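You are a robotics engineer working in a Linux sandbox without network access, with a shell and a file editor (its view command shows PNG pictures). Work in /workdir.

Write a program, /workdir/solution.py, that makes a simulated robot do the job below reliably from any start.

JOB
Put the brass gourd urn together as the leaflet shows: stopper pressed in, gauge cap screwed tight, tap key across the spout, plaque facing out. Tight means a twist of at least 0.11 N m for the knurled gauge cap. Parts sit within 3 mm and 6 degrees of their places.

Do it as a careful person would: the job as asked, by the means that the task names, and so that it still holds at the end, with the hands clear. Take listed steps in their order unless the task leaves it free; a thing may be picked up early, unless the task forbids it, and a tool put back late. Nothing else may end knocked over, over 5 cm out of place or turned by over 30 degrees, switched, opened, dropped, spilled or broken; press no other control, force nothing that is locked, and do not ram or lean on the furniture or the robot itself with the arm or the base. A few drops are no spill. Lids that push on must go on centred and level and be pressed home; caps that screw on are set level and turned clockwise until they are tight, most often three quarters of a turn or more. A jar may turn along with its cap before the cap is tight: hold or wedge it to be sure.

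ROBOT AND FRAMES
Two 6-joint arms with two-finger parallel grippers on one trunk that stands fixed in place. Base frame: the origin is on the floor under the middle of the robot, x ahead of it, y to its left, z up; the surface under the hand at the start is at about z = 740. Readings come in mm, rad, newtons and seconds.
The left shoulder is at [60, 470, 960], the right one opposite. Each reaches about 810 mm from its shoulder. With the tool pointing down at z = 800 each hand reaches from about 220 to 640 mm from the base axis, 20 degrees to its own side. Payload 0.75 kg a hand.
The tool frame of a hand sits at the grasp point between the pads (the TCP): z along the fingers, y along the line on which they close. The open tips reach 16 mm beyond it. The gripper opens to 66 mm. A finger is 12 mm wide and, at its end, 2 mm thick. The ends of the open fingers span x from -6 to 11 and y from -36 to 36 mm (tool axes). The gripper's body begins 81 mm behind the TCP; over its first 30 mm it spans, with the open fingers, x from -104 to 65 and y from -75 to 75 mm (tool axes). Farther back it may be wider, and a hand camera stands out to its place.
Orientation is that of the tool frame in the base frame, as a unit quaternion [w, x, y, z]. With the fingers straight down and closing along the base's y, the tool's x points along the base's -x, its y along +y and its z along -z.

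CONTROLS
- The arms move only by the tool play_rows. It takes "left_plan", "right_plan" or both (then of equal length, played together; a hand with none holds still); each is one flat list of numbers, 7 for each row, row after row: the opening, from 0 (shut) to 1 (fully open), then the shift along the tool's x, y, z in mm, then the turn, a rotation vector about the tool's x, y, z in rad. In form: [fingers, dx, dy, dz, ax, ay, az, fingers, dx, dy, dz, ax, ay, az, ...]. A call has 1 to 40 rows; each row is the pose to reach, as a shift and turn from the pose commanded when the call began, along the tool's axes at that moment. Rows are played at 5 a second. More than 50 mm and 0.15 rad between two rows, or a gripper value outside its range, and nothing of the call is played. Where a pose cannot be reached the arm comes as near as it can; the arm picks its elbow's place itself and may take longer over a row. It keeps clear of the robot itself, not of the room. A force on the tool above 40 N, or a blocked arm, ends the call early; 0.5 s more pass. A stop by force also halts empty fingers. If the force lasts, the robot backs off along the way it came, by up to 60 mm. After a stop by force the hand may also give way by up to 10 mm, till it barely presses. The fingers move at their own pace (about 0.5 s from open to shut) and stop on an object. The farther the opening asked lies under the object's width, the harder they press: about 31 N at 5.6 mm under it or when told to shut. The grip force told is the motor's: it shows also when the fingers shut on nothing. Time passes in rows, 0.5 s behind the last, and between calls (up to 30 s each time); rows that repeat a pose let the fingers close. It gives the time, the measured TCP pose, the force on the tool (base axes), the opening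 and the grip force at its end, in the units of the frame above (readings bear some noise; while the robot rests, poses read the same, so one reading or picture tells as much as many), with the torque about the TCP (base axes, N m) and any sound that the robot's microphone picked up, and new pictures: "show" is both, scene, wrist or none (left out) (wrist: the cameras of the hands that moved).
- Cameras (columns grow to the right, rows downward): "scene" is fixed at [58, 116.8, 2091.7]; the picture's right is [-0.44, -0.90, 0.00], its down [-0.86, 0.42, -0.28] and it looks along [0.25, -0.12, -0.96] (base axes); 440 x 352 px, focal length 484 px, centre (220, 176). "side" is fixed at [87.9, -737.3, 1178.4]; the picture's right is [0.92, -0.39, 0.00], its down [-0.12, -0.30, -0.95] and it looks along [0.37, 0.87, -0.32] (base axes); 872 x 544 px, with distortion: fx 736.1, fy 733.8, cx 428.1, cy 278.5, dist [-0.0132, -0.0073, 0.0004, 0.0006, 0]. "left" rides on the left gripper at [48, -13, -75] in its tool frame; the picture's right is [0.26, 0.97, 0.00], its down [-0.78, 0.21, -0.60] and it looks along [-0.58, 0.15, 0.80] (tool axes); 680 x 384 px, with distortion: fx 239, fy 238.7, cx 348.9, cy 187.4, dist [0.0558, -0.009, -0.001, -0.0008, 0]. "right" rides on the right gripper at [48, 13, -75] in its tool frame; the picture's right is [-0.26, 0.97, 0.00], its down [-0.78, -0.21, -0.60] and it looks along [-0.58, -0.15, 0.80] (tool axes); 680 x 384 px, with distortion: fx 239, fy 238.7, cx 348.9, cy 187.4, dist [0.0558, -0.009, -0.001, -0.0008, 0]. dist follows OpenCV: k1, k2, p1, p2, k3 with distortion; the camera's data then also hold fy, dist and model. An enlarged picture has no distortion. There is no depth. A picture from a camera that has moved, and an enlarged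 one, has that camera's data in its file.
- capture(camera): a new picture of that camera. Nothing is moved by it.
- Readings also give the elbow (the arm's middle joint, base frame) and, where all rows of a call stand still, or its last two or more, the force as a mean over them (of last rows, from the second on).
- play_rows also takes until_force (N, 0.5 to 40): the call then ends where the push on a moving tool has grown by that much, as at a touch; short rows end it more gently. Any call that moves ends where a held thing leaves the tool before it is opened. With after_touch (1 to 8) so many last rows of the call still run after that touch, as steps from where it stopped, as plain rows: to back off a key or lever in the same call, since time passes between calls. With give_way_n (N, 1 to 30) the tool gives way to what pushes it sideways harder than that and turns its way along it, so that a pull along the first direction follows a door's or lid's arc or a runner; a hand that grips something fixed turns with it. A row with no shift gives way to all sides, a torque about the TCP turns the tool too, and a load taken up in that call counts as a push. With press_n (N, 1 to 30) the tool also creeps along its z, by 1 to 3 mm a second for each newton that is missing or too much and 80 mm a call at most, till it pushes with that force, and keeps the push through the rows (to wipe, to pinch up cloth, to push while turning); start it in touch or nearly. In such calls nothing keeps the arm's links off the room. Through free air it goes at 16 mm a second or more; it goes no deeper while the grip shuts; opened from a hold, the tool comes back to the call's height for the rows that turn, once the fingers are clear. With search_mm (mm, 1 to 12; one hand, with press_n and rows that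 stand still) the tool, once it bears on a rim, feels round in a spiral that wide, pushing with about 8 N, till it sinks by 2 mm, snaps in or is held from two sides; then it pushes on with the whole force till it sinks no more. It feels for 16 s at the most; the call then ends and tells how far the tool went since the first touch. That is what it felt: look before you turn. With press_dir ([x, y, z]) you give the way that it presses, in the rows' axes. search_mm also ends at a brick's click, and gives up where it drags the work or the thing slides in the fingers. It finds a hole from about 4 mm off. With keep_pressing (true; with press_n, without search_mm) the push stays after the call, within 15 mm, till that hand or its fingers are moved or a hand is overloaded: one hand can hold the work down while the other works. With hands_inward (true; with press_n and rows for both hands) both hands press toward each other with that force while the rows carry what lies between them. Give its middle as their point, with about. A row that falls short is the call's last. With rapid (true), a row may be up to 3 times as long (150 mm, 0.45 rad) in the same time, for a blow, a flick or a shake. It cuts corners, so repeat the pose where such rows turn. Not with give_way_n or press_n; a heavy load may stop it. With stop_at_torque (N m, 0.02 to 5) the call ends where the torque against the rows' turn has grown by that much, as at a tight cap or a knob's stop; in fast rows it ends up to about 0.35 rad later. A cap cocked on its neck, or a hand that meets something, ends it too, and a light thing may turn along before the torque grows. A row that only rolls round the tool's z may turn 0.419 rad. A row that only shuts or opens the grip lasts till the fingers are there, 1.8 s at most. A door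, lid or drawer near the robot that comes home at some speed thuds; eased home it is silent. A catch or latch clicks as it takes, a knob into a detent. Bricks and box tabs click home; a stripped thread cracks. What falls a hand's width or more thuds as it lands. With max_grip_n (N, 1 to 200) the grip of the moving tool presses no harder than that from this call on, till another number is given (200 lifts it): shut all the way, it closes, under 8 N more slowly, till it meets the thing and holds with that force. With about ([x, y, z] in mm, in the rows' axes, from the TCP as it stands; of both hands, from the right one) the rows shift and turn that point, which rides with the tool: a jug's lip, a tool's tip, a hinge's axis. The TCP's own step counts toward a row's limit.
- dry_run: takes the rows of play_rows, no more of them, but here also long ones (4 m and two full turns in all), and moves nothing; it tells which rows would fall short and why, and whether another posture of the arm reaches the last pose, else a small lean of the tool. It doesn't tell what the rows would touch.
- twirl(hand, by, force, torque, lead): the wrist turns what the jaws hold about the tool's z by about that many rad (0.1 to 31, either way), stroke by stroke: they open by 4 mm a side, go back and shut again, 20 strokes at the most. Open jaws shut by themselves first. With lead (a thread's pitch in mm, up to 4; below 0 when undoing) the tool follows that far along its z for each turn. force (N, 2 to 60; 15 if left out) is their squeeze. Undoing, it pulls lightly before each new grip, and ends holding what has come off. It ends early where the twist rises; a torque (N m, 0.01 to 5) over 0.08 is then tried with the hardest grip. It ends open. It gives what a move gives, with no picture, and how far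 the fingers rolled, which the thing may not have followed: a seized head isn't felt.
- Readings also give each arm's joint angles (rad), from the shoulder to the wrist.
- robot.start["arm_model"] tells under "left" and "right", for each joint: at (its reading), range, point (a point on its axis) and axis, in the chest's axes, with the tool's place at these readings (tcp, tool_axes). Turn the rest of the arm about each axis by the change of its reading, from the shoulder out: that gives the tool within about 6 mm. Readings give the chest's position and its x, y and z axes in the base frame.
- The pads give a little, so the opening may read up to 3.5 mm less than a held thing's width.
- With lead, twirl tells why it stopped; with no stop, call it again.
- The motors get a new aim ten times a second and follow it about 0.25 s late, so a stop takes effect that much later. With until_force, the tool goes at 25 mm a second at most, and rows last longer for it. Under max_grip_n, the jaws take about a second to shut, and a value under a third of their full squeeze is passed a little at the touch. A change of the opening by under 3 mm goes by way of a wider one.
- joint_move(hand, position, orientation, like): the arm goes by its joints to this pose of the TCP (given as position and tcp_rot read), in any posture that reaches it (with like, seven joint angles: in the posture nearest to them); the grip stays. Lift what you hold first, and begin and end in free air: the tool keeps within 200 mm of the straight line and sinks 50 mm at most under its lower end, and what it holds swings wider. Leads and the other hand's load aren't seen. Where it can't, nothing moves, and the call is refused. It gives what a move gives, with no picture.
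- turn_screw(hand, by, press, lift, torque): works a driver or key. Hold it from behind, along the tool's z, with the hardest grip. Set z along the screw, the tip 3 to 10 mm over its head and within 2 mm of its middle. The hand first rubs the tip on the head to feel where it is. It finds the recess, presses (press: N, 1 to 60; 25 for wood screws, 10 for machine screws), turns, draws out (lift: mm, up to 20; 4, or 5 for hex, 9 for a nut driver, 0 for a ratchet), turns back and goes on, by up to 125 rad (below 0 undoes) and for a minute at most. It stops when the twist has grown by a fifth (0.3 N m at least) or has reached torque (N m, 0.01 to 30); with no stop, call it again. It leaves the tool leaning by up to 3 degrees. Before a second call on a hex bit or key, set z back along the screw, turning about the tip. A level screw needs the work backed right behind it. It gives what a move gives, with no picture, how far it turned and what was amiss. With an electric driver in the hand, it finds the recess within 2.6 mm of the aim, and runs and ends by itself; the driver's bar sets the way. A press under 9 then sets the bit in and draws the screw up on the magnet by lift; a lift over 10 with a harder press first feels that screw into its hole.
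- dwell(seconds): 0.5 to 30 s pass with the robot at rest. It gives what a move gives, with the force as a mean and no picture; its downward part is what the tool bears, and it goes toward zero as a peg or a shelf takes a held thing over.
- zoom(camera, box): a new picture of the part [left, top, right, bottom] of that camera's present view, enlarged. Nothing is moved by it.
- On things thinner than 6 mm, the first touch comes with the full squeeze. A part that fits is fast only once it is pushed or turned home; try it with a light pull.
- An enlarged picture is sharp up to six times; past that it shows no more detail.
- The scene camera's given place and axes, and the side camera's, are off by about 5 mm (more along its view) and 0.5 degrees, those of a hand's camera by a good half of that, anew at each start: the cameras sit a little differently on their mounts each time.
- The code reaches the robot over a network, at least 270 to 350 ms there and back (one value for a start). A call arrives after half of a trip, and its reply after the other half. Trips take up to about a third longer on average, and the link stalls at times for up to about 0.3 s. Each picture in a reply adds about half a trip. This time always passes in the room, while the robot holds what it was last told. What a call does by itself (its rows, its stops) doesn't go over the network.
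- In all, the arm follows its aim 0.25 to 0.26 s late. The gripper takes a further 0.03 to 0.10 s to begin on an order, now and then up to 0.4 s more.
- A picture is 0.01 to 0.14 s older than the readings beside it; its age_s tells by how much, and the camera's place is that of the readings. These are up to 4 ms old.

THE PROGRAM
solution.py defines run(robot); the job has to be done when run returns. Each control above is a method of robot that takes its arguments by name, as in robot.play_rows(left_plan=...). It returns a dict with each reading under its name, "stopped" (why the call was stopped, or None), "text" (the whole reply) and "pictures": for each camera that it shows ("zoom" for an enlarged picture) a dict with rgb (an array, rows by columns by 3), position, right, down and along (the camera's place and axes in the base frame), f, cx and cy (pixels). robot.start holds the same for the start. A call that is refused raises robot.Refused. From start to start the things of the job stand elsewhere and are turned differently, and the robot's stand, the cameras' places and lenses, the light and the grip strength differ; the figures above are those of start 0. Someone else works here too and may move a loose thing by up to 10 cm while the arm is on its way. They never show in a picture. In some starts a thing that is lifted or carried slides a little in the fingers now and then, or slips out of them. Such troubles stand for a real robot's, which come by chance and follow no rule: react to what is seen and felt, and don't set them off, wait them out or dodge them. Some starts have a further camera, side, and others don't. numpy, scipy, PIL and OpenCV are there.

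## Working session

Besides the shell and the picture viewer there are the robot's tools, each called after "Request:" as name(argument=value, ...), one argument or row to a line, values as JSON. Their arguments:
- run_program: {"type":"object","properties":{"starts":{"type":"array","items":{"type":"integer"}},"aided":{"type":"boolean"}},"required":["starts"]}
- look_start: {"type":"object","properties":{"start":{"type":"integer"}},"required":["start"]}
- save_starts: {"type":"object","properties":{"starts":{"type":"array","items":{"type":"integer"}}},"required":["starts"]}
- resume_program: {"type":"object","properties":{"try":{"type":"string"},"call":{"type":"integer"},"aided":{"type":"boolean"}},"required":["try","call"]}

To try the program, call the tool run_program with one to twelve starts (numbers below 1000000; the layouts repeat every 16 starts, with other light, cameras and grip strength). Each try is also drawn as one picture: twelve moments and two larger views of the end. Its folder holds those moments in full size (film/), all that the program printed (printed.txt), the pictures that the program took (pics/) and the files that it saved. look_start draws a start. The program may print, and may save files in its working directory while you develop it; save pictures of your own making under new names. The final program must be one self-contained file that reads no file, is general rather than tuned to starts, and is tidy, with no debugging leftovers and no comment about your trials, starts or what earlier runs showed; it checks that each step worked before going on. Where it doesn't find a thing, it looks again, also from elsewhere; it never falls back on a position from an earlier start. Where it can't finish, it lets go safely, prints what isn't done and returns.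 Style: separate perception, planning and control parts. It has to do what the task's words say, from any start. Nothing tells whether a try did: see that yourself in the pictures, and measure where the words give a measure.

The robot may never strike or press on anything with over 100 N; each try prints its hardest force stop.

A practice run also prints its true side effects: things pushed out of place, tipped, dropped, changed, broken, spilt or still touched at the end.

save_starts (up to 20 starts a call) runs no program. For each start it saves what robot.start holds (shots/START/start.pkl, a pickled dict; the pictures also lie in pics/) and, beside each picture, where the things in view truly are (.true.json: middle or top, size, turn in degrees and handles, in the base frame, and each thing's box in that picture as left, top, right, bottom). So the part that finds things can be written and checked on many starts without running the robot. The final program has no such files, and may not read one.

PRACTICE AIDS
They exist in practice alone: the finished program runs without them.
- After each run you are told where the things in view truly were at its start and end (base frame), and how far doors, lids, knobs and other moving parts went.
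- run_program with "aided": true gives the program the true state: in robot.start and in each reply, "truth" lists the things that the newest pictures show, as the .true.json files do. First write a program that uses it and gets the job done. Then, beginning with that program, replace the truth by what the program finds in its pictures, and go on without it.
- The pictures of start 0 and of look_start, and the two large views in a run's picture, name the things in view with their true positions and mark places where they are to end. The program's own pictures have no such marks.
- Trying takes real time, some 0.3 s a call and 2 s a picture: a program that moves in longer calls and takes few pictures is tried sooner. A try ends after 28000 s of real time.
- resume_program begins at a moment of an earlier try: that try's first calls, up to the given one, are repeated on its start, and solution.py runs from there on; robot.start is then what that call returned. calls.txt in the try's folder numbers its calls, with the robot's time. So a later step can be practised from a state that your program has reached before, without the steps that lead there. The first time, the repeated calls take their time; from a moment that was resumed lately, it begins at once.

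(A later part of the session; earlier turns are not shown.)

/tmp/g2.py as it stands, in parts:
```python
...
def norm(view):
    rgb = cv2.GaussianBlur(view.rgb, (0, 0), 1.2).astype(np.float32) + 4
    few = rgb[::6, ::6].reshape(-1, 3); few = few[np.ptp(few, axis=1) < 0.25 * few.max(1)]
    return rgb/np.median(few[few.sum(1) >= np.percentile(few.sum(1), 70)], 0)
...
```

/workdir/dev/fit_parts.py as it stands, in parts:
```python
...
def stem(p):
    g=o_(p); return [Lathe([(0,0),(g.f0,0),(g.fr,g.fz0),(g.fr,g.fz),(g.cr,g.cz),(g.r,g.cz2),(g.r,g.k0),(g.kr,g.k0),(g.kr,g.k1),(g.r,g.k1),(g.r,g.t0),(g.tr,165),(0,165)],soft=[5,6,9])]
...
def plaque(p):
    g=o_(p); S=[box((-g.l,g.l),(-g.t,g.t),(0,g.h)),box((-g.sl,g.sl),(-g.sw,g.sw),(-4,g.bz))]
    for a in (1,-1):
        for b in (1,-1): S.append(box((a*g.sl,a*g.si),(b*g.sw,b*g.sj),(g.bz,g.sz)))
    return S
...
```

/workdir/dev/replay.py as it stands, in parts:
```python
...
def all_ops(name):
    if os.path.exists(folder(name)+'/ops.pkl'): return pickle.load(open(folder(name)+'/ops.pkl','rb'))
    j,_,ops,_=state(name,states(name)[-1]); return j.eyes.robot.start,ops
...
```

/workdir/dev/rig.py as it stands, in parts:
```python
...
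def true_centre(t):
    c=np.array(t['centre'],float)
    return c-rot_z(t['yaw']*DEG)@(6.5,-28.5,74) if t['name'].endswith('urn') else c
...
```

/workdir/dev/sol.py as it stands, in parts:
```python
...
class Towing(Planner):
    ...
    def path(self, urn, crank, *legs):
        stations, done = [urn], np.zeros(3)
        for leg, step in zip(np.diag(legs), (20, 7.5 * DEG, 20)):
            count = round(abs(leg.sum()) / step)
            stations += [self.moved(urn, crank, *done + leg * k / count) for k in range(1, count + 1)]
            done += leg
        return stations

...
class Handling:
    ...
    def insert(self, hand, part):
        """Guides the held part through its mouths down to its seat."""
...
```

```bash
cd /workdir; cat > chk.py <<'EOF'
"""usage: python chk.py name urn(x y yaw) stem(x y z) basket disc dome key(x y z yaw) tube plaque(x y z yaw) stopper cap"""
import sys,re,numpy as np
def chk(name,text):
    d={m[0].split()[-1]:(np.array([float(v) for v in m[1:4]]),float(m[4])) for m in re.findall(r'([a-z ]+) middle \[([-\d.]+), ([-\d.]+), ([-\d.]+)\], turned ([-\d.]+)',text)}
    u,yaw=d['urn']; a=np.radians(yaw); R=np.array([[np.cos(a),-np.sin(a)],[np.sin(a),np.cos(a)]])
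    ax=u[:2]-R@[6.5,-28.5]
    want=dict(stem=(0,0,852),basket=(0,0,882),disc=(0,0,918),dome=(0,0,928),stopper=(0,0,990),key=(0,-98.5,807),tube=(96.5,0,835),cap=(96.5,0,869),plaque=(-70.9,-70.9,774))
    out=[]
    for k,w in want.items():
        if k not in d: out.append(f'{k}:?'); continue
        p,y=d[k]; e=np.linalg.norm(R.T@(p[:2]-ax)-w[:2]); s=f'{k}:{e:.1f}/{p[2]-w[2]:+.0f}'
        if k=='key': s+=f'/{(y-yaw+90)%180-90:+.0f}deg'
        if k=='plaque': s+=f'/{(y-yaw+45+180)%360-180:+.0f}deg'
        out.append(s)
    print(name,' '.join(out))
for line in sys.stdin:
    if line.strip(): chk(*line.split(' ',1))
EOF
python chk.py <<'EOF'
212 brass gourd urn middle [386.0, 13.0, 814.0], turned -133.0 degrees; riser stem middle [412.0, -3.0, 852.0], turned -83.0 degrees; herb basket middle [411.0, -4.0, 882.0], turned 1.0 degrees; spreader disc middle [411.0, -3.0, 918.0], turned 139.0 degrees; brass dome middle [411.0, -2.0, 928.0], turned -26.0 degrees; tap key middle [339.0, 64.0, 808.0], turned -133.0 degrees; sight tube middle [345.0, -72.0, 835.0], turned 128.0 degrees; red tea plaque middle [409.0, 97.0, 774.0], turned -178.0 degrees; brass stopper middle [411.0, -2.0, 990.0], turned -123.0 degrees; knurled gauge cap middle [345.0, -73.0, 869.0], turned -51.0 degrees
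220 brass gourd urn middle [476.0, 106.0, 814.0], turned -99.0 degrees; riser stem middle [505.0, 106.0, 852.0], turned 136.0 degrees; herb basket middle [506.0, 106.0, 882.0], turned 158.0 degrees; spreader disc middle [505.0, 107.0, 918.0], turned -45.0 degrees; brass dome middle [506.0, 108.0, 928.0], turned 137.0 degrees; tap key middle [409.0, 123.0, 808.0], turned -98.0 degrees; sight tube middle [489.0, 13.0, 835.0], turned 12.0 degrees; red tea plaque middle [447.0, 188.0, 774.0], turned -144.0 degrees; brass stopper middle [506.0, 108.0, 990.0], turned 44.0 degrees; knurled gauge cap middle [490.0, 13.0, 869.0], turned 46.0 degrees
222 brass gourd urn middle [493.0, 14.0, 814.0], turned 68.0 degrees; riser stem middle [464.0, 18.0, 852.0], turned -119.0 degrees; herb basket middle [464.0, 18.0, 882.0], turned -21.0 degrees; spreader disc middle [464.0, 18.0, 918.0], turned -88.0 degrees; brass dome middle [465.0, 18.0, 928.0], turned -127.0 degrees; tap key middle [556.0, -17.0, 807.0], turned 68.0 degrees; sight tube middle [501.0, 108.0, 835.0], turned 88.0 degrees; red tea plaque middle [505.0, -73.0, 774.0], turned 23.0 degrees; brass stopper middle [465.0, 18.0, 990.0], turned 118.0 degrees; knurled gauge cap middle [500.0, 108.0, 869.0], turned -34.0 degrees
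223 brass gourd urn middle [493.0, 58.0, 814.0], turned -105.0 degrees; riser stem middle [522.0, 55.0, 852.0], turned -70.0 degrees; herb basket middle [523.0, 55.0, 882.0], turned -57.0 degrees; spreader disc middle [522.0, 54.0, 918.0], turned -178.0 degrees; brass dome middle [522.0, 57.0, 928.0], turned 108.0 degrees; tap key middle [428.0, 81.0, 807.0], turned -105.0 degrees; sight tube middle [497.0, -36.0, 835.0], turned 173.0 degrees; red tea plaque middle [473.0, 143.0, 774.0], turned -149.0 degrees; brass stopper middle [522.0, 57.0, 990.0], turned -177.0 degrees; knurled gauge cap middle [498.0, -36.0, 869.0], turned -4.0 degrees
EOF
sed -n 370,425p runs/053_start220/calls.txt | cut -c1-110; cat src/j_job.py | sed -n 1,260p
```

```text
212 stem:1.5/+0 basket:2.3/+0 disc:1.3/+0 dome:0.4/+0 stopper:0.4/+0 key:1.5/+1/+0deg tube:0.5/+0 cap:0.9/+0 plaque:2.0/+0/+0deg
220 stem:2.0/+0 basket:2.1/+0 disc:1.0/+0 dome:0.8/+0 stopper:0.8/+0 key:1.2/+1/+1deg tube:1.1/+0 cap:0.4/+0 plaque:1.3/+0/+0deg
222 stem:0.7/+0 basket:0.7/+0 disc:0.7/+0 dome:1.1/+0 stopper:1.1/+0 key:1.4/+0/+0deg tube:0.7/+0 cap:0.3/+0 plaque:1.8/+0/+0deg
223 stem:1.9/+0 basket:2.1/+0 disc:2.9/+0 dome:0.2/+0 stopper:0.2/+0 key:1.7/+0/+0deg tube:0.4/+0 cap:0.8/+0 plaque:1.2/+0/+1deg
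370 543.8 s play_rows
371 544.1 s zoom
372 545.9 s play_rows
373 547.4 s play_rows
374 547.7 s zoom
375 549.8 s play_rows
376 551.0 s play_rows
377 552.3 s play_rows
378 553.5 s play_rows
379 553.9 s zoom
380 556.3 s play_rows
381 558.4 s play_rows
382 558.7 s zoom
383 559.4 s zoom
384 563.3 s play_rows
385 568.4 s play_rows
386 569.4 s joint_move
387 576.1 s play_rows
388 576.4 s zoom
389 577.0 s zoom
390 577.7 s zoom
391 579.4 s dwell
392 580.8 s dwell
393 587.7 s play_rows
394 588.8 s joint_move
395 589.1 s capture
396 589.6 s zoom
397 590.2 s zoom
398 590.7 s zoom
399 591.2 s zoom
400 591.8 s zoom
401 592.4 s zoom
402 592.9 s zoom
403 593.4 s zoom
404 594.0 s zoom
405 594.5 s zoom
406 595.0 s zoom
407 595.6 s zoom
408 601.9 s play_rows
409 602.2 s zoom
410 603.1 s zoom
411 603.8 s zoom
412 605.7 s dwell
413 607.1 s dwell
414 611.0 s play_rows
415 612.0 s joint_move
416 612.4 s capture
417 612.9 s zoom
418 613.4 s zoom
419 614.0 s zoom
420 614.5 s zoom
421 615.1 s zoom
422 615.7 s zoom
423 616.2 s zoom
424 616.7 s zoom
425 617.3 s zoom
# ======================================================================
# The job: what to do next, from what is seen
# ======================================================================

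MOST_SETBACKS, MOST_TRIES, MOST_TOWS = 30, 12, 10
CONVINCING = 15.0       # the rating at which a guess is taken for true


class GiveUp(Exception):
    """The job cannot be finished."""


class Job(Handling):
    def __init__(self, robot):
        super().__init__(robot)
        self.troubles = Setback, Stopped, robot.Refused, ValueError     # the last: a picture that makes no sense
        self.setbacks, self.shaken = 0, False
        self.started = self.calibrated = False
        self.towing, self.tows, self.urn_placed = Towing(self.eyes), 0, False
        self.snapped, self.reviewed, self.done = False, False, []
        self.tries = dict.fromkeys(PARTS, 0)

    # ---------------------------------------------------------------- taking stock

    def begin(self):
        for hand, arm in self.arms.items():
            up = hand.kinematics.solve(raised(hand.pose, max(1060 - hand.pose[2, 3], 0)), slack=0.1)
            arm.travel([q for q in (up, hand.kinematics.solve(rest_pose(hand))) if q is not None])
            arm.reset_aim()
        self.started = True

    def survey(self):
        """Looks at all things from above, and searches for those that are not where they were."""
        for hand in self.arms:
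            self.rest(hand)
        view = self.eyes.from_above()
        for thing in filter(self.eyes.is_loose, self.eyes.known()):
            if max(thing.doubts, thing.denials) > 1:
                thing.known = False
            elif thing.parent is self.eyes.table or thing.doubts:
                shows = self.eyes.check(view, thing)
                thing.known = bool(shows) or shows is None and not thing.doubts
        for name in LOOKS:
            if not self.things[name].known and not (self.calibrated and name in PARTS):
                self.eyes.find_again(view, name)
        self.eyes.note_clutter(view)
        self.urn_placed, self.urn.doubts = False, 0
        for thing in self.missing():
            self.search(thing, view)
            self.eyes.note_clutter(view)

    def missing(self):
        """The things that are needed and whose place is not known."""
        parents = [thing.parent.name for thing in self.things.values() if isinstance(thing.parent, Thing)]
        needed = {"urn", *PARTS, *parents}
        return [self.things[name] for name in LOOKS if name in needed and not self.things[name].known]

    def search(self, thing, view):
        """Looks closely wherever the view from above hints at the thing, then in its homes, then all over the table."""
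        last, tilts = thing.middle(), PARTS[thing.name].rests if thing.name in PARTS else (0,)
        if self.follow_up(thing, self.eyes.guesses(view, thing.name, TABLE_AREA, tilts), tilts, last):
            return
        for parent, T in self.eyes.homes(thing):
            self.eyes.housed(thing, parent, T)
            if self.inspect(thing) or parent is self.urn and self.find_askew(PARTS[thing.name]):
                return
        for spot in sorted(table_grid(130, (290, 690, -330, 400)), key=lambda spot: np.linalg.norm(spot - last)):
            for hand, T in itertools.islice(self.planner.vantages(spot, 330), 2):
                self.go(hand, T)
                view = self.eyes.from_hand(hand, ball(spot, (130, 130, 0)))
                guesses = self.eyes.guesses(view, thing.name, around(spot, 100), tilts)
                if self.follow_up(thing, guesses[:3], tilts, last):
                    return
        raise GiveUp(f"the {thing.name} is nowhere to be seen")

    def follow_up(self, thing, guesses, tilts, last):
        """Checks the likeliest few places of the guesses from close by, until the thing is found at one.
        The nearer a place is to where it was `last`, the likelier."""
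        middles = np.array([apply(guess.pose, thing.shape.centre) for guess in guesses])
        ratings = np.array([(guess.rating - 0.25) / (1 + np.linalg.norm((middle - last)[:2]) / 600)
                            for guess, middle in zip(guesses, middles)])
        return bool(guesses) and any(self.identify(thing, guesses[k].pose, tilts)
                                     for k in distinct_best(ratings, middles, 30, 4))

    def identify(self, thing, T, tilts):
        """Looks from several sides whether the thing is about at T, and how it lies; tells whether it is."""
        self.eyes.stand(thing, T, 5, 5)
        middle, rivals, sightings, thing.doubts = thing.middle(), [], 0, 2
        for hand, vantage in itertools.islice(self.planner.vantages(middle, 130 + 1.5 * thing.shape.radius), 7):
            self.go(hand, vantage)
            view = self.eyes.from_hand(hand, ball(middle, thing.shape.radius + 15))
            self.eyes.measure(view, without=thing)
            if not sightings:
                nearby = self.eyes.guesses(view, thing.name, around(middle, 25 + 0.7 * thing.shape.radius), tilts)
                rivals = [Guess(T)] + [Guess(guess.pose) for guess in nearby[:8]]
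            sightings += self.eyes.weigh(view, thing, rivals)
            best = rivals[0]
            lead = best.rating - max((rival.rating for rival in rivals if rival.differs(best, thing.shape)), default=0)
            if sightings > 1 and best.rating < 3 or sightings > 2 and best.rating > CONVINCING and lead > 6:
                break
        if not rivals or rivals[0].rating < CONVINCING:
            self.eyes.mislaid(thing)
            return False
        self.eyes.stand(thing, rivals[0].pose, 3, 4, fallen=thing.name in PARTS)
        self.eyes.check(view, thing)
        return True

    def find_askew(self, part):
        """Looks whether the missing part is perched on its mouth; tells whether it is."""
        thing, foot = self.things[part.name], raised(self.seat(part), 0.6 * part.mouths[-1].height)
        rivals = [Guess(foot @ spin(turn) @ pose(rot_x(tilt * DEG))) for tilt in part.perches for turn in ANY_WAY[::4]]
        thing.put(self.urn, foot, sigmas(3, 3, 5, 0))
        for hand, vantage in itertools.islice(self.planner.vantages(thing.middle(), 260), 3 if rivals else 0):
            self.go(hand, vantage)
            self.eyes.weigh(self.eyes.from_hand(hand, ball(thing.middle(), thing.shape.radius + 15)), thing, rivals)
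        if rivals and rivals[0].rating > CONVINCING:
            thing.put(self.urn, rivals[0].pose, sigmas(2.5, 2.5, 3, 0))
            thing.known, thing.doubts, thing.denials = True, 0, 0
        return thing.known

    def calibrate(self):
        """Shows each hand's camera the table from some sides, which tells how its arm and it are really set."""
        for hand in self.arms:
            self.eyes.look(hand)
            middle = self.urn.pose[:3, 3] + 70 * UP
            for turn, tilt in ((-25, 42), (25, 18)):
                toward = middle - hand.kinematics.shoulder
                T = self.planner.vantage(hand, middle, np.arctan2(toward[1], toward[0]) + turn * DEG, tilt * DEG, 330)
                if T is not None:
                    self.go(hand, T)
                    self.eyes.look(hand)
        self.calibrated = True

    def read_plaque(self):
        """Looks at the plaque's faces until it is clear which bears the text and, if it stands, which way up."""
        plaque = self.things["plaque"]
        normal = heading(plaque.pose) + np.pi / 2
        for aside, tilt, hand, face in itertools.product((35, -35, 55, -55, 0), (25, 10, 40), self.arms, (0, np.pi)):
            if self.eyes.lettering.min() >= 1 or abs(plaque.pose[2, 2]) < 0.7:
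                return
            T = self.planner.vantage(hand, plaque.middle(), normal + face + aside * DEG, tilt * DEG, 170)
            if T is not None:
                self.go(hand, T)
                self.see(hand, plaque)

    def inspect(self, thing, presumed=False):
        """Measures a part in its seat or holder from several sides; tells whether it is there.
        Where the looks do not decide that, it is as `presumed`."""
        parent, sightings = thing.parent, []
        for hand, T in self.planner.vantages(apply(thing.pose, (0, 0, thing.shape.high[2])), 190):
            self.go(hand, T)
            if self.eyes.look(hand, [parent], parent.cloud()) == [False]:
                parent.doubts += 1
                raise Setback(f"the {parent.name} is not where it should be")
            sightings += [shows for shows in self.eyes.look(hand, [thing], thing.cloud()) if shows is not None]
            if len(sightings) == 3:
                break
        if 2 * sum(sightings) + presumed <= len(sightings):
            self.eyes.mislaid(thing)
        thing.doubts = 0
        return thing.known

    def free_hands(self):
        """After a setback: finds out what the hands still hold, and takes them clear."""
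        for hand, arm in self.arms.items():
            arm.wait()
            if hand.held and hand.opening < hand.grip.width - 7:
                arm.jaws(hand.grip.opening)
                self.eyes.lost(hand)
            elif not hand.held and arm.jaw_aim == 0:
                arm.jaws(hand.opening + 16)
            hand.strain()
        for hand in self.arms:
            for _ in range(7):
                if self.planner.is_clear(hand):
                    break
                self.lift(hand, 25)
            if hand.held and hand.held.doubts:
                self.regain(hand)

    def seated(self, part):
        """Whether the part stands in its seat, if not yet pressed or screwed home."""
        thing = self.things[part.name]
        off = inverse(part.seat) @ thing.local
        middle = apply(off, thing.shape.centre) - thing.shape.centre
        turn = 0 if thing.shape.round else wrap(heading(off), np.pi if part.name == "key" else 2 * np.pi)
        return (thing.parent is self.urn and np.linalg.norm(middle[:2]) < 2.4 and middle[2] < part.proud + 2
                and np.hypot(lean(off), turn) < 4.8 * DEG)

    # ---------------------------------------------------------------- steps

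    def parts_left(self):
        return [part for part in PARTS.values() if part.name not in self.done]

    def place_urn(self, part):
        """Tows the urn if the hands cannot fit the part as it stands. Those round its belly are judged together."""
        parts = self.parts_left() if part.seat[:2, 3].any() else [part]
        if PARTS["plaque"] in parts:
            self.read_plaque()
        tow = self.towing.plan(parts) if self.tows < MOST_TOWS else None
        self.urn_placed = tow is None
        if tow:
            self.tows += 1
            self.tow(*tow)
            self.survey()

    def fetch(self, part):
        """Takes the part up so that it can be fitted, or stands it where that will be possible."""
        self.tries[part.name] += 1
        if self.tries[part.name] > MOST_TRIES:
            raise GiveUp(f"the {part.name} cannot be fitted")
        hold = self.planner.hold_to_fit(part)
        if hold.quality < WORKABLE and self.tries[part.name] < MOST_TRIES - 2:
            quality, first, spot = self.planner.detour(part)
            if quality > hold.quality + 0.1:
                self.pick(part, first)
                self.urn_placed = False
                return self.set_aside(first.hand, spot)
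        if hold.hand is None:
            raise Setback(f"no hand can fit the {part.name}")
        self.pick(part, hold)

    def fit(self, hand, part):
        self.arms[hand].heard = ""
        self.insert(hand, part)
        if part.name == "stopper":
            self.snapped = self.press(hand)
        elif part.name == "cap":
            self.screwed = 0.0
        self.release(hand, in_urn=True)

    def finish(self, part):
        """Checks a part that has been put in, and screws it home if it is the cap. One that is amiss is fitted anew."""
        thing = self.things[part.name]
        if thing.doubts or not (self.seated(part) or self.askew(part)):
            self.eyes.seat(thing, thing.pose, sure=False)
            if not self.inspect(thing):
                return
        if not self.seated(part) or part.name == "stopper" and not self.snapped and self.height_of(part) > 0.8:
            self.fetch(part)
        elif part.name != "cap" or self.screw_cap():
            self.done.append(part.name)
            thing.mishaps, self.urn_placed, self.reviewed = [], False, False
            if part.name == "stopper":
                thing.hand_to(self.things["dome"])
        elif self.height_of(part) > part.proud - 0.7:
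            self.fetch(part)
        else:
            raise Setback("the cap does not come tight")

    def review(self):
        """Looks once more at the parts that sit loose on the outside: a later step may have disturbed them."""
        for name in [name for name in self.done[:-1] if name in ("dome", "key", "plaque")]:
            thing = self.things[name]
            self.eyes.seat(thing, thing.pose, sure=False)
            if not (self.inspect(thing, presumed=True) and self.seated(PARTS[name])):
                print(f"The {name} is out of place.")
                self.done.remove(name)
        self.reviewed = True
```

```bash
cd /workdir; cat dev/replay.py | head -90; cat dev/rig.py | head -80; ls runs | tr '\n' ' '; sed -n 1,140p src/b_models.py
```

```text
# python dev/replay.py RUN_START from to : replays the estimator from the last checkpoint; log to stdout, overlays to /tmp/ov
import sys,glob; sys.path.insert(0,'/workdir/dev')
import rig
from rig import *
import __main__
class Refused(Exception): pass
__main__.Refused=Refused
class Fake:
    def __init__(s,start,pics): s.start,s.pics,s.k=start,pics,0
    def next(s,**k):
        _,S.calls,key,f,meta,truth=s.pics[s.k]; s.k+=1; S.fresh=truth; S.truth.update(truth)
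        return {'pictures':{key:dict(meta,rgb=cv2.imread(f))}}
    zoom=capture=next
def folder(name): r,s=name.split('_'); return f'/workdir/runs/{int(r):03d}_start{s}'
def states(name): return sorted(int(f.split('_')[-1][:-4]) for f in glob.glob(folder(name)+'/state_*.pkl'))
def state(name,k): return pickle.load(open(folder(name)+f'/state_{k}.pkl','rb'))
def all_ops(name):
    if os.path.exists(folder(name)+'/ops.pkl'): return pickle.load(open(folder(name)+'/ops.pkl','rb'))
    j,_,ops,_=state(name,states(name)[-1]); return j.eyes.robot.start,ops
def replay(name,first=0,last=1e9,each=None,quiet=False):
    start,ops=all_ops(name); S.record=False
    k=max(c for c in (int(f.split('_')[-1][:-4]) for f in glob.glob(folder(name)+'/state_*.pkl')) if c<=first)
    job,S.calls,done,S.truth=pickle.load(open(folder(name)+f'/state_{k}.pkl','rb')); E=job.eyes; upgrade(job)
    pics=[o for o in ops if o[0]=='pic']; fake=E.robot=Fake(start,pics); view=None; index={p[1]:k for k,p in enumerate(pics)}
    def dec(x):
        return E.things[x[1]] if x[0]=='T' else E.hands[x[1]] if x[0]=='H' else view if x[0]=='V' else [E.things[n] for n in x[1]] if x[0]=='L' else x[1]
    shown=S.overlays; out=rig.OUT
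    for o in ops[len(done):]:
        if o[1]>=last: break
        S.overlays=shown if o[1]>=first and not quiet else False; rig.OUT=out if o[1]>=first and not quiet else open('/dev/null','w')
        if o[0]=='take': h=E.hands[o[2]]; h.read(o[3]); h.opening=o[4]; S.active=h
        elif o[0]=='op':
            _,S.calls,n,who,a,k=o; a=[dec(x) for x in a]; k={m:dec(x) for m,x in k.items()}
            if n in('look','from_above'): fake.k=index[S.calls+1]
            if n=='find': a_=E.things[a[1]]; a_.known=False
            r=getattr(dec(who) if who else E,n)(*a,**k)
            if n=='from_above': view=r
            if each: each(E,n,a,r)
    rig.OUT=out; S.overlays=shown; job.view=view
    return job
if __name__=='__main__':
    os.makedirs('/tmp/ov',exist_ok=True); S.overlays='/tmp/ov'
    replay(sys.argv[1],*map(int,sys.argv[2:]))
# dev wrapper: logging, overlays, checkpoints, recording for replay
import sys; sys.path.insert(0,'/workdir/dev')
import sol
from sol import *
import dv, pickle, os, time, json, traceback, functools
np.set_printoptions(suppress=True,precision=1,linewidth=220)
OUT=open('log.txt','w',buffering=1) if '/runs/' in os.getcwd() else sys.stdout
class S: active=None; calls=0; depth=0; job=None; truth={}; t=0; views=0; ops=[]; inside=0; record=True; overlays=True; fresh={}
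def log(*a): print(f'{S.calls:4d} '+' '*S.depth+' '.join(' '.join(map(str,a)).split()).replace('[ ','[').replace(' ]',']'),file=OUT)
class Rec:
    def __init__(s,r): s._r=r; s.start=r.start; s.Refused=r.Refused
    def __getattr__(s,n):
        if n.startswith('_'): raise AttributeError(n)
        def f(**k):
            S.calls+=1; r=getattr(s._r,n)(**k); S.t=r.get('t',S.t)
            if r.get('truth'):
                S.fresh={t['name'].split()[-1]:t for t in r['truth'] if 'gift' not in t['name']}; S.truth.update(S.fresh)
            if n in('zoom','capture'):
                (key,p),=r['pictures'].items(); f=os.path.abspath(f'p{S.calls:04d}.png'); cv2.imwrite(f,p['rgb'],[cv2.IMWRITE_PNG_COMPRESSION,1])
                S.ops.append(('pic',S.calls,key,f,{a:b for a,b in p.items() if a!='rgb'},S.fresh if r.get('truth') else {}))
            if r.get('stopped'): log('STOPPED',r['stopped'])
            extra={k:v for k,v in r.items() if any(w in k for w in ('sound','short','heard'))}
            if extra: log('EXTRA',extra)
            return r
        return f
    def __getstate__(s): return dict(start={k:v for k,v in s.start.items()})
    def __setstate__(s,d): s.__dict__.update(d)
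def six(T): v=to_six(T); return f'{v[:3]}{v[3:]/DEG}'
def flush():
    by={}
    for v,n,m in dv.LOG: by.setdefault(id(v),(v,[]))[1].append((n,m))
    for v,ms in by.values() if S.overlays else ():
        cv2.imwrite(f'{S.overlays if isinstance(S.overlays,str) else "."}/v{S.calls:04d}.jpg',dv.draw(v,ms)[...,::-1])
    txt=' '.join(f'{n}{m.support:.2f}'.replace('0.','.')+'!'*int(m.mishap.any()) if m else f'{n}-' for _,n,m in dv.LOG); dv.LOG.clear(); return txt
def wrapm(cls,name,after=None,quiet=False):
    f=getattr(cls,name)
    @functools.wraps(f)
    def g(self,*a,**k):
        if not quiet: log(name,*[getattr(x,'name',None) or (f'{x.hand.name} q{x.quality:.2f} tilt{np.arccos(-x.grasp[2,2])/DEG:.0f} turn{x.turn/DEG:.0f}' if isinstance(x,Hold) and x.hand else f'{x:.2f}' if isinstance(x,float) else '') for x in a]); S.depth+=1
        try: r=f(self,*a,**k)
        except Exception as e:
            if not quiet and not getattr(e,'told',0): log('!!',repr(e)); e.told=1
            raise
        finally: S.depth-=not quiet
        if after: after(self,r,*a,**k)
        return r
    setattr(cls,name,g)
def enc(x):
    if isinstance(x,Thing): return ('T',x.name)
    if isinstance(x,Hand): return ('H',x.name)
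    if isinstance(x,View): return ('V',)
    if isinstance(x,(list,tuple)) and (not x or isinstance(x[0],Thing)): return ('L',[t.name for t in x])
    return ('X',x)
def record(cls,name):
    raw=cls.__dict__[name]; static=isinstance(raw,staticmethod); f=getattr(cls,name)
    def g(self,*a,**k):
        if not S.inside and S.record: S.ops.append(('op',S.calls,name,enc(self) if cls is Hand else None,[enc(x) for x in a],{n:enc(x) for n,x in k.items()}))
        S.inside+=1
        try: return f(*a,**k) if static else f(self,*a,**k)
        finally: S.inside-=1
    setattr(cls,name,g)
def true_centre(t):
    c=np.array(t['centre'],float)
    return c-rot_z(t['yaw']*DEG)@(6.5,-28.5,74) if t['name'].endswith('urn') else c
def error(E,t):
    """estimate minus truth, relative to the urn where near it"""
    if t.name not in S.fresh or 'urn' not in S.truth or t.name not in PARTS: return None
    c=apply(t.pose,(0,0,t.shape.high[2]/2)); u=E.things['urn'].pose[:3,3]
    return (c-u)-(true_centre(S.fresh[t.name])-true_centre(S.truth['urn'])) if np.linalg.norm((c-u)[:2])<125 else None
def rel(E,t):
    p=PARTS.get(t.name)
    if not p: return ''
    D=inverse(E.things['urn'].pose@p.seat)@t.pose; s=''
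    if np.linalg.norm(D[:2,3])<25: s=f' seat{D[:3,3]}{np.round(to_six(D)[3:]/DEG if not t.shape.round else (D[:2,2]/DEG)).astype(int)}'
    if isinstance(t.parent,Hand): s+=f' in{np.round(apply(t.local,(0,0,t.parent.grip.height))-PAD).astype(int)} t{np.arctan2(-t.local[0,2],-t.local[2,2])/DEG:.0f}/{t.local[1,2]/DEG:.0f}'
    e=error(E,t)
    return s+('' if e is None else f' e{e}')
def after_look(E,r,hand,wanted=(),points=None):
    b=getattr(S,'before',None); d=to_six(inverse(b)@hand.pose)
    log('look' if not wanted or hand is S.active else 'OTHER',flush(),f'dH{np.linalg.norm(d[:3]):.1f}',rel(E,wanted[0]) if wanted else '')
002_start0 003_start0 005_start14 005_start3 005_start5 005_start6 006_start5 007_start2 008_start2 009_start12 010_start12 011_start0 011_start5 011_start7 012_start12 013_start12 014_start12 015_start12 016_start5 017_start5 018_start1 018_start11 018_start12 018_start14 018_start4 018_start9 019_start0 020_start5 021_start5 022_start5 023_start5 024_start5 025_start5 026_start5 027_start5 028_start5 029_start2 029_start7 030_start5 031_start5 032_start5 033_start2 033_start7 034_start7 035_start2 035_start7 036_start2 037_start0 037_start4 037_start5 037_start7 038_start0 039_start0 040_start17 040_start20 040_start28 040_start30 041_start13 041_start2 041_start3 042_start17 042_start22 042_start25 042_start28 043_start34 043_start35 043_start39 043_start42 043_start45 043_start47 043_start53 043_start56 044_start208 044_start209 044_start210 044_start211 045_start208 046_start216 046_start218 046_start219 046_start221 047_start216 048_start216 049_start216 050_start216 051_start216 052_start216 053_start212 053_start220 053_start222 053_start223 # ======================================================================
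# Models: the shapes of the kit, its surroundings and the grippers
# ======================================================================

TABLE_Z = 740.0
PLATFORM_X, PLATFORM_Z = 170.0, 838.0       # the front and top of what the robot's arms stand on
TAP_R, GAUGE_R, HOLDER_R, HOLDER_BEARING = 98.5, 96.5, 100.2, -135 * DEG


class Shape:
    """A rigid group of solids. Its origin is the middle of its foot, with z up."""

    def __init__(self, solids, round_=False, step=5.0):
        self.solids, self.round = solids, round_
        self.cloud = np.vstack([s.surface(step)[0] for s in solids])
        self.low, self.high = self.cloud.min(0), self.cloud.max(0)
        self.centre = (self.low + self.high) / 2
        self.radius = np.linalg.norm(self.cloud - self.centre, axis=1).max()

    def resting(self, tilt):
        """Its pose when it rests on the plane z = 0, tilted by so many degrees, with its middle over the origin."""
        T = pose(rot_x(tilt * DEG))
        return shift(*-apply(T, self.centre)[:2], -apply(T, self.cloud)[:, 2].min()) @ T

    def shows(self, points, _):
        """Which of its edge samples are true enough to be matched."""
        return np.ones(len(points), bool)

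    def distance(self, points, cap):
        """Signed distances of the points from the shape, as far as they are under `cap`."""
        best = np.full(len(points), float(cap))
        near = np.flatnonzero(np.maximum(self.low - points, points - self.high).max(1) < cap)
        for solid in self.solids if len(near) else ():
            close = near[np.linalg.norm(points[near] - solid.centre, axis=1) < solid.radius + cap]
            best[close] = np.minimum(best[close], solid.distance(points[close]))
        return best


def urn_shape():
    belly = [(0, 17), (41, 17), (41, 24), (46.4, 28), (51.6, 32), (56.6, 36), (63.2, 44), (67.2, 52), (70, 60),
             (71.9, 70), (71.5, 80), (69, 90), (65.2, 100), (60.8, 108), (54.2, 116), (46.3, 122), (38.2, 128),
             (34, 131), (28, 131), (28, 30), (0, 30)]
    tap, gauge, holder = shift(0, -TAP_R, 0), shift(GAUGE_R, 0, 0), spin(HOLDER_BEARING)
    pipe = pose(rot_x(np.pi / 2), (0, 0, 52.4))
    solids = [
        Lathe([(0, 0), (76, 0), (76, 15.9), (73.8, 18.1), (0, 18.1)]),
        Lathe(belly, soft=(1, 17, 18, 19)),
        Lathe([(28.6, 130.7), (36.1, 130.7), (36.1, 136), (30.1, 136), (30.1, 148), (28.6, 148)], soft=(0,)),
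        Lathe([(0, 39.9), (12.4, 39.9), (12.4, 65.5), (8.9, 65.5), (7.5, 62.5), (7.5, 41), (0, 41)], tap,
              soft=(5,), marks=(3,)),
        Lathe([(0, 55), (5.4, 55), (5.4, 87), (0, 87)], pipe, soft=(1, 2)),
        Lathe([(0, 110), (4.9, 110), (4.9, 121), (0, 121)], pipe, soft=(1, 2)),
        Lathe([(0, 37.3), (4.9, 37.3), (4.9, 45.4), (0, 45.4)], shift(0, -128.1, 0), soft=(2,)),
        Lathe([(6.8, 103.8), (13.5, 103.8), (13.5, 109.8), (9.2, 109.8), (9.2, 117.9), (7.7, 117.9), (6.8, 116)],
              gauge, marks=(5,)),
        Lathe([(0, 44.5), (10.6, 44.5), (10.6, 59.5), (8.8, 59.5), (7, 56.5), (7, 47), (0, 47)], gauge,
              soft=(5,), marks=(3,)),
        box((55, 84), (-4.3, 4.3), (103.8, 108.9)),
        box((50, 87), (-4.3, 4.3), (48, 52.1)),
        box((60, 109.2), (-29, 29), (3.4, 10.9), holder)]
    for side in (1, -1):
        solids.append(box((93.6, 106.9), (26.4 * side, 29 * side), (10.9, 27.2), holder))
        for x, inward in ((93.6, 1), (106.9, -1)):
            lip = ((0, 10.9), (3, 10.9), (3, 20), (1, 27.2), (0, 27.2))
            solids.append(Block([(x + inward * t, side * y, z) for t, z in lip for y in (22.1, 26.4)], holder))
    return Shape(solids, step=8)


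def turned(profile, **edges):
    return Shape([Lathe(profile, **edges)], round_=True)


SHAPES = {
    "urn": urn_shape(),
    "rack": Shape([box((-25, 125), (-18, 18), (0, 21.7))], step=8),
    "stand": Shape([box((-19.5, 19.5), (-16, 16), (0, 4))]
                   + [box((7.4 * a, 19.5 * a), (3.6 * b, 16 * b), (4, 13.7)) for a in (1, -1) for b in (1, -1)]),
    "leaflet": Shape([box((0, 2), (-210, 210), (0, 305), pose(rot_y(30 * DEG)))], step=25),
    "stem": turned([(0, 0), (21.5, 0), (23, 2), (23, 5), (6.5, 15), (5, 17.5), (5, 81.8), (11, 81.8), (11, 84.8),
                    (5, 84.8), (5, 160.5), (2, 165), (0, 165)], soft=(4, 5, 6, 9)),
    "basket": turned([(5.7, 0), (22.4, 0), (24.95, 3.5), (24.95, 37.9), (24.95, 55), (23.3, 55), (23.3, 3),
                      (7.15, 3), (7.15, 50), (5.65, 50)], marks=(3,)),
    "disc": turned([(5.7, 0), (24.95, 0), (24.95, 3), (11, 3), (11, 17), (5.7, 17)]),
    "dome": turned([(31, 0), (35.1, 0), (35.1, 12), (38.4, 16), (41.7, 20), (45.6, 25), (48.3, 31), (49.3, 37),
                    (49.2, 44), (47.9, 52), (44.5, 60), (37.6, 68), (27.1, 76), (19.3, 82), (16.5, 87),
                    (16.5, 104), (14.7, 104), (14, 100), (14, 80), (31, 55)], marks=(2,)),
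    "stopper": Shape([Lathe([(0, 0), (11, 0), (15, 10), (0, 10)], soft=(2,)),
                      Lathe([(0, 10), (17.9, 10), (17.9, 13.6), (13, 15.8), (8, 17.5), (8, 27.7), (10.3, 31.3),
                             (10.3, 33.4), (8, 37.5), (0, 39)], soft=range(3, 9), marks=(2,))], round_=True),
    "cap": turned([(9.3, 0), (13.55, 0), (13.55, 34.9), (10.8, 36.8), (0, 37), (0, 30), (9.3, 30)], marks=(2,)),
    "key": Shape([Lathe([(0, 0), (5.5, 0), (6.9, 2), (6.9, 24.6), (9, 24.7), (5, 27.8), (5, 33), (0, 33)],
                        soft=(3, 5, 6)),
                  box((-20.1, 20.1), (-6, 6), (31.8, 46.8), rounded=3.0)]),
    "tube": turned([(0, 0), (5, 0), (6, 1)] + [(6, z) for z in range(25, 66, 10)] + [(6, 89), (5, 90), (0, 90)],
                   marks=(1, 9), lines=range(3, 8)),
    "plaque": Shape([box((-24.8, 24.8), (-3, 3), (0, 43.7))]),
}
LETTERED_PLAQUE = Shape(SHAPES["plaque"].solids
                        + [Border([(x, -3, z) for x in (-23.0, 23.0) for z in (1.8, 41.9)], (0, -1, 0))])
PLATFORM = Shape([box((-200, PLATFORM_X), (-700, 700), (TABLE_Z, PLATFORM_Z))], step=200)
FULL_OPENING = 66.0
PAD = np.array([3.0, 0.0, 8.0])     # where a part is held, in the tool's axes
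ANY_WAY = tuple(np.arange(36) * 10 * DEG)


@dataclass(frozen=True)
class Grip:
    height: float               # of the held point, on the part's axis
    width: float
    bearings: tuple = ANY_WAY   # ways the tool may point, in the part's axes; all leave the part looking alike

    @property
    def opening(self):
        return min(self.width + 16, FULL_OPENING)


@dataclass(frozen=True)
class Mouth:
    """A place where a part has to find its way in or over something."""
    height: float               # of the part above its seat
    guide: str = "urn"          # the thing whose top it is centred on
    snug: bool = True           # from here on the part is led, and the hand only follows


@dataclass(frozen=True, eq=False)
class Part:
    name: str
    seat: np.ndarray            # its finished pose, in the urn's axes
    mouths: tuple
    grips: tuple
    depth: float                # how much lower it is gripped where there is room for that
    mass: float
    rests: tuple                # tilts about its x axis (degrees) at which it stays on the table
    low_grips: tuple = ()       # for turning it over
    leans: tuple = (0.0,)       # tilts about its x axis with which it still goes in
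    proud: float = 0.0          # how high above the seat it rests before it is pressed or screwed home
    perches: tuple = ()         # tilts (degrees) at which it may be left askew on its last mouth
    exact: bool = True
```

```bash
cd /workdir; cat > /tmp/h1.py <<'EOF'
import sys; sys.path.insert(0,'/workdir/dev')
from replay import *
import glob
for d in sorted(glob.glob('/workdir/runs/0[34]*')):
    r,s=os.path.basename(d).split('_start'); name=f'{int(r)}_{s}'
    try: start,ops=all_ops(name)
    except Exception as e: continue
    hist=[]
    for o in ops:
        if o[0]=='pic' and o[5] and 'urn' in o[5]:
            t=o[5]; u=true_centre(t['urn'])
            row={k:(np.array(t[k]['centre'])-u) for k in ('stem','basket','disc','dome') if k in t}
            hist.append((o[1],row))
    if not hist: continue
    ins=[(c,r) for c,r in hist if 'disc' in r and 'stem' in r and np.linalg.norm(r['disc'][:2])<6 and r['disc'][2]<180]
    if not ins: continue
    f=lambda r:' '.join(f'{k}:{np.round(v[:2],1)}|{np.linalg.norm(v[:2]):.1f}' for k,v in r.items() if np.linalg.norm(v[:2])<10)
    print(name,'first',ins[0][0],f(ins[0][1]),'\n       last',ins[-1][0],f(ins[-1][1]))
print(t['stem'], t['disc'])
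EOF
python /tmp/h1.py 2>&1 | tail -70
```

```text
33_7 first 308 stem:[ 1.  -1.5]|1.8 basket:[ 1.  -1.5]|1.8 disc:[ 2.  -2.5]|3.2 
       last 383 stem:[ 1.  -1.5]|1.8 basket:[ 1.  -1.5]|1.8 disc:[ 2.  -2.5]|3.2
36_2 first 201 stem:[ 0.6 -1.7]|1.8 basket:[ 0.6 -1.7]|1.8 disc:[ 1.6 -1.7]|2.3 
       last 776 stem:[ 0.1 -2.4]|2.4 basket:[ 0.1 -2.4]|2.4 disc:[ 0.1 -2.4]|2.4 dome:[ 0.1 -0.4]|0.4
37_0 first 266 stem:[ 0.5 -1.6]|1.7 basket:[ 0.5 -1.6]|1.7 disc:[ 1.5 -2.6]|3.0 
       last 728 stem:[ 0.1 -0.4]|0.5 basket:[ 0.1 -0.4]|0.5 disc:[ 1.1 -1.4]|1.8 dome:[-0.9  0.6]|1.0
37_4 first 207 stem:[ 0.9 -1. ]|1.3 basket:[ 1.9 -2. ]|2.7 disc:[ 1.9 -2. ]|2.7 
       last 482 stem:[ 0.9 -1. ]|1.3 basket:[ 0.9 -1. ]|1.3 disc:[0.9 0. ]|0.9 dome:[-0.1  0. ]|0.1
37_5 first 279 stem:[ 1.3 -1.4]|2.0 basket:[ 1.3 -1.4]|2.0 disc:[ 1.3 -2.4]|2.8 
       last 822 stem:[ 1.3 -1.5]|2.0 basket:[ 1.3 -2.5]|2.8 disc:[ 1.3 -2.5]|2.8 dome:[ 0.3 -0.5]|0.6
37_7 first 327 stem:[-0.  -1.5]|1.5 basket:[ 1.  -1.5]|1.8 disc:[-0.  -0.5]|0.5 
       last 764 stem:[-0.2 -0.4]|0.4 basket:[ 0.8 -1.4]|1.6 disc:[-0.2 -0.4]|0.4 dome:[-0.2  0.6]|0.6
40_17 first 192 stem:[ 1.5 -0.5]|1.6 basket:[ 1.5 -0.5]|1.6 disc:[ 2.5 -1.5]|2.9 
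       last 513 stem:[ 2.2 -1.8]|2.8 basket:[ 1.2 -0.8]|1.4 disc:[ 2.2 -1.8]|2.8 dome:[ 0.2 -0.8]|0.8
40_20 first 194 stem:[-0.5 -0.5]|0.7 basket:[ 0.5 -0.5]|0.7 disc:[ 0.5 -0.5]|0.7 
       last 736 stem:[ 0.4 -0.3]|0.5 basket:[ 0.4 -0.3]|0.5 disc:[0.4 0.7]|0.8 dome:[-0.6  0.7]|1.0
40_28 first 186 stem:[ 0.9 -1. ]|1.3 basket:[ 0.9 -2. ]|2.2 disc:[ 1.9 -2. ]|2.7 
       last 586 stem:[ 0.9 -1. ]|1.3 basket:[ 0.9 -1. ]|1.3 disc:[ 1.9 -2. ]|2.7 dome:[-0.1  0. ]|0.1
40_30 first 183 stem:[ 1.4 -1. ]|1.7 basket:[ 1.4 -1. ]|1.7 disc:[ 1.4 -2. ]|2.4 
       last 723 stem:[ 0.2 -0.6]|0.7 basket:[ 0.2 -0.6]|0.7 disc:[ 0.2 -1.6]|1.7 dome:[-0.8  1.4]|1.6
42_17 first 199 stem:[ 0.5 -1.5]|1.6 basket:[ 1.5 -1.5]|2.1 disc:[ 1.5 -2.5]|2.9 
       last 761 stem:[ 0.9 -1. ]|1.3 basket:[ 0.9 -1. ]|1.3 disc:[ 0.9 -2. ]|2.2 dome:[ 0.9 -0. ]|0.9
42_22 first 180 stem:[ 2.4 -1.1]|2.6 basket:[ 1.4 -1.1]|1.8 disc:[ 2.4 -1.1]|2.6 
       last 655 stem:[ 0.9 -2. ]|2.2 basket:[-0.1 -2. ]|2.0 disc:[ 1.9 -3. ]|3.5 dome:[ 0.9 -1. ]|1.3
42_25 first 183 stem:[ 0.6 -0.7]|0.9 basket:[ 0.6 -0.7]|0.9 disc:[ 0.6 -1.7]|1.8 
       last 617 stem:[ 1.7 -0.2]|1.7 basket:[ 1.7 -0.2]|1.7 disc:[ 1.7 -0.2]|1.7 dome:[ 0.7 -0.2]|0.7
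42_28 first 228 stem:[ 0.9 -2. ]|2.2 basket:[ 1.9 -1. ]|2.1 disc:[ 1.9 -3. ]|3.5 
       last 750 stem:[ 0.5 -1.5]|1.6 basket:[ 1.5 -1.5]|2.1 disc:[ 1.5 -1.5]|2.1 dome:[ 0.5 -0.5]|0.7
43_34 first 235 stem:[ 1.6 -1.7]|2.3 basket:[ 0.6 -1.7]|1.8 disc:[ 1.6 -1.7]|2.3 
       last 520 stem:[ 0.6 -0.7]|0.9 basket:[ 0.6 -0.7]|0.9 disc:[ 1.6 -1.7]|2.3 dome:[ 0.6 -0.7]|0.9
43_35 first 449 stem:[ 0.2 -1. ]|1.0 basket:[ 0.2 -1. ]|1.0 disc:[ 0.2 -2. ]|2.0 
       last 549 stem:[ 1.2 -1. ]|1.6 basket:[ 1.2 -1. ]|1.6 disc:[ 1.2 -2. ]|2.3 dome:[0.2 0. ]|0.2
43_42 first 242 stem:[0.5 0.5]|0.7 basket:[0.5 0.5]|0.7 disc:[ 0.5 -0.5]|0.7 
       last 261 stem:[0.5 0.5]|0.7 basket:[0.5 0.5]|0.7 disc:[0.5 0.5]|0.7
43_47 first 402 stem:[ 1.4 -1. ]|1.7 basket:[ 0.4 -1. ]|1.1 disc:[ 1.4 -1. ]|1.7 
       last 520 stem:[ 1.4 -1. ]|1.7 basket:[ 0.4 -1. ]|1.1 disc:[ 1.4 -1. ]|1.7 dome:[ 0.4 -0. ]|0.4
43_53 first 234 stem:[ 1.3 -2.4]|2.8 basket:[ 1.3 -2.4]|2.8 disc:[ 2.3 -2.4]|3.4 
       last 504 stem:[ 1.3 -1.4]|2.0 basket:[ 1.3 -2.4]|2.8 disc:[ 1.3 -2.4]|2.8 dome:[ 0.3 -0.4]|0.6
43_56 first 251 stem:[ 1.9 -1.9]|2.6 basket:[ 0.9 -2.9]|3.0 disc:[ 2.9 -2.9]|4.1 
       last 508 stem:[ 1.6 -1.5]|2.2 basket:[ 1.6 -1.5]|2.2 disc:[ 2.6 -1.5]|3.0 dome:[-0.4 -1.5]|1.6
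46_216 first 189 stem:[ 0.9 -1.9]|2.1 basket:[ 1.9 -1.9]|2.6 disc:[ 1.9 -2.9]|3.4 
       last 669 stem:[ 1.2 -1.4]|1.8 basket:[ 1.2 -0.4]|1.2 disc:[ 1.2 -2.4]|2.7 dome:[ 1.2 -0.4]|1.2
46_218 first 238 stem:[2.6 1. ]|2.8 basket:[1.6 1. ]|1.9 disc:[3.6 2. ]|4.1 
       last 739 stem:[1.6 1.1]|1.9 basket:[0.6 1.1]|1.2 disc:[1.6 1.1]|1.9 dome:[-0.4  0.1]|0.4
46_219 first 181 stem:[ 0.5 -1.5]|1.6 basket:[ 1.5 -0.5]|1.6 disc:[ 1.5 -1.5]|2.1 
       last 696 stem:[ 0.4 -1.3]|1.3 basket:[ 0.4 -1.3]|1.3 disc:[ 1.4 -1.3]|1.9 dome:[-0.6 -0.3]|0.7
46_221 first 193 stem:[ 1.2 -1. ]|1.6 basket:[ 1.2 -1. ]|1.6 disc:[ 2.2 -2. ]|3.0 
       last 857 stem:[ 1.5 -0.3]|1.6 basket:[ 1.5 -0.3]|1.6 disc:[ 1.5 -0.3]|1.6 dome:[ 0.5 -0.3]|0.6
47_216 first 189 stem:[ 0.9 -1.9]|2.1 basket:[ 1.9 -1.9]|2.6 disc:[ 1.9 -2.9]|3.4 
       last 751 stem:[ 1.2 -1.4]|1.8 basket:[ 1.2 -0.4]|1.2 disc:[ 1.2 -1.4]|1.8 dome:[ 1.2 -0.4]|1.2
48_216 first 189 stem:[ 0.9 -1.9]|2.1 basket:[ 1.9 -1.9]|2.6 disc:[ 1.9 -2.9]|3.4 
       last 622 stem:[ 1.2 -1.4]|1.8 basket:[ 1.2 -0.4]|1.2 disc:[ 1.2 -1.4]|1.8 dome:[ 1.2 -0.4]|1.2
49_216 first 189 stem:[ 0.9 -1.9]|2.1 basket:[ 1.9 -1.9]|2.6 disc:[ 1.9 -2.9]|3.4 
       last 622 stem:[ 1.2 -1.4]|1.8 basket:[ 1.2 -0.4]|1.2 disc:[ 1.2 -1.4]|1.8 dome:[ 1.2 -0.4]|1.2
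Traceback (most recent call last):
  File "/tmp/h1.py", line 19, in <module>
    print(t['stem'], t['disc'])
          ~^^^^^^^^
KeyError: 'stem'
```

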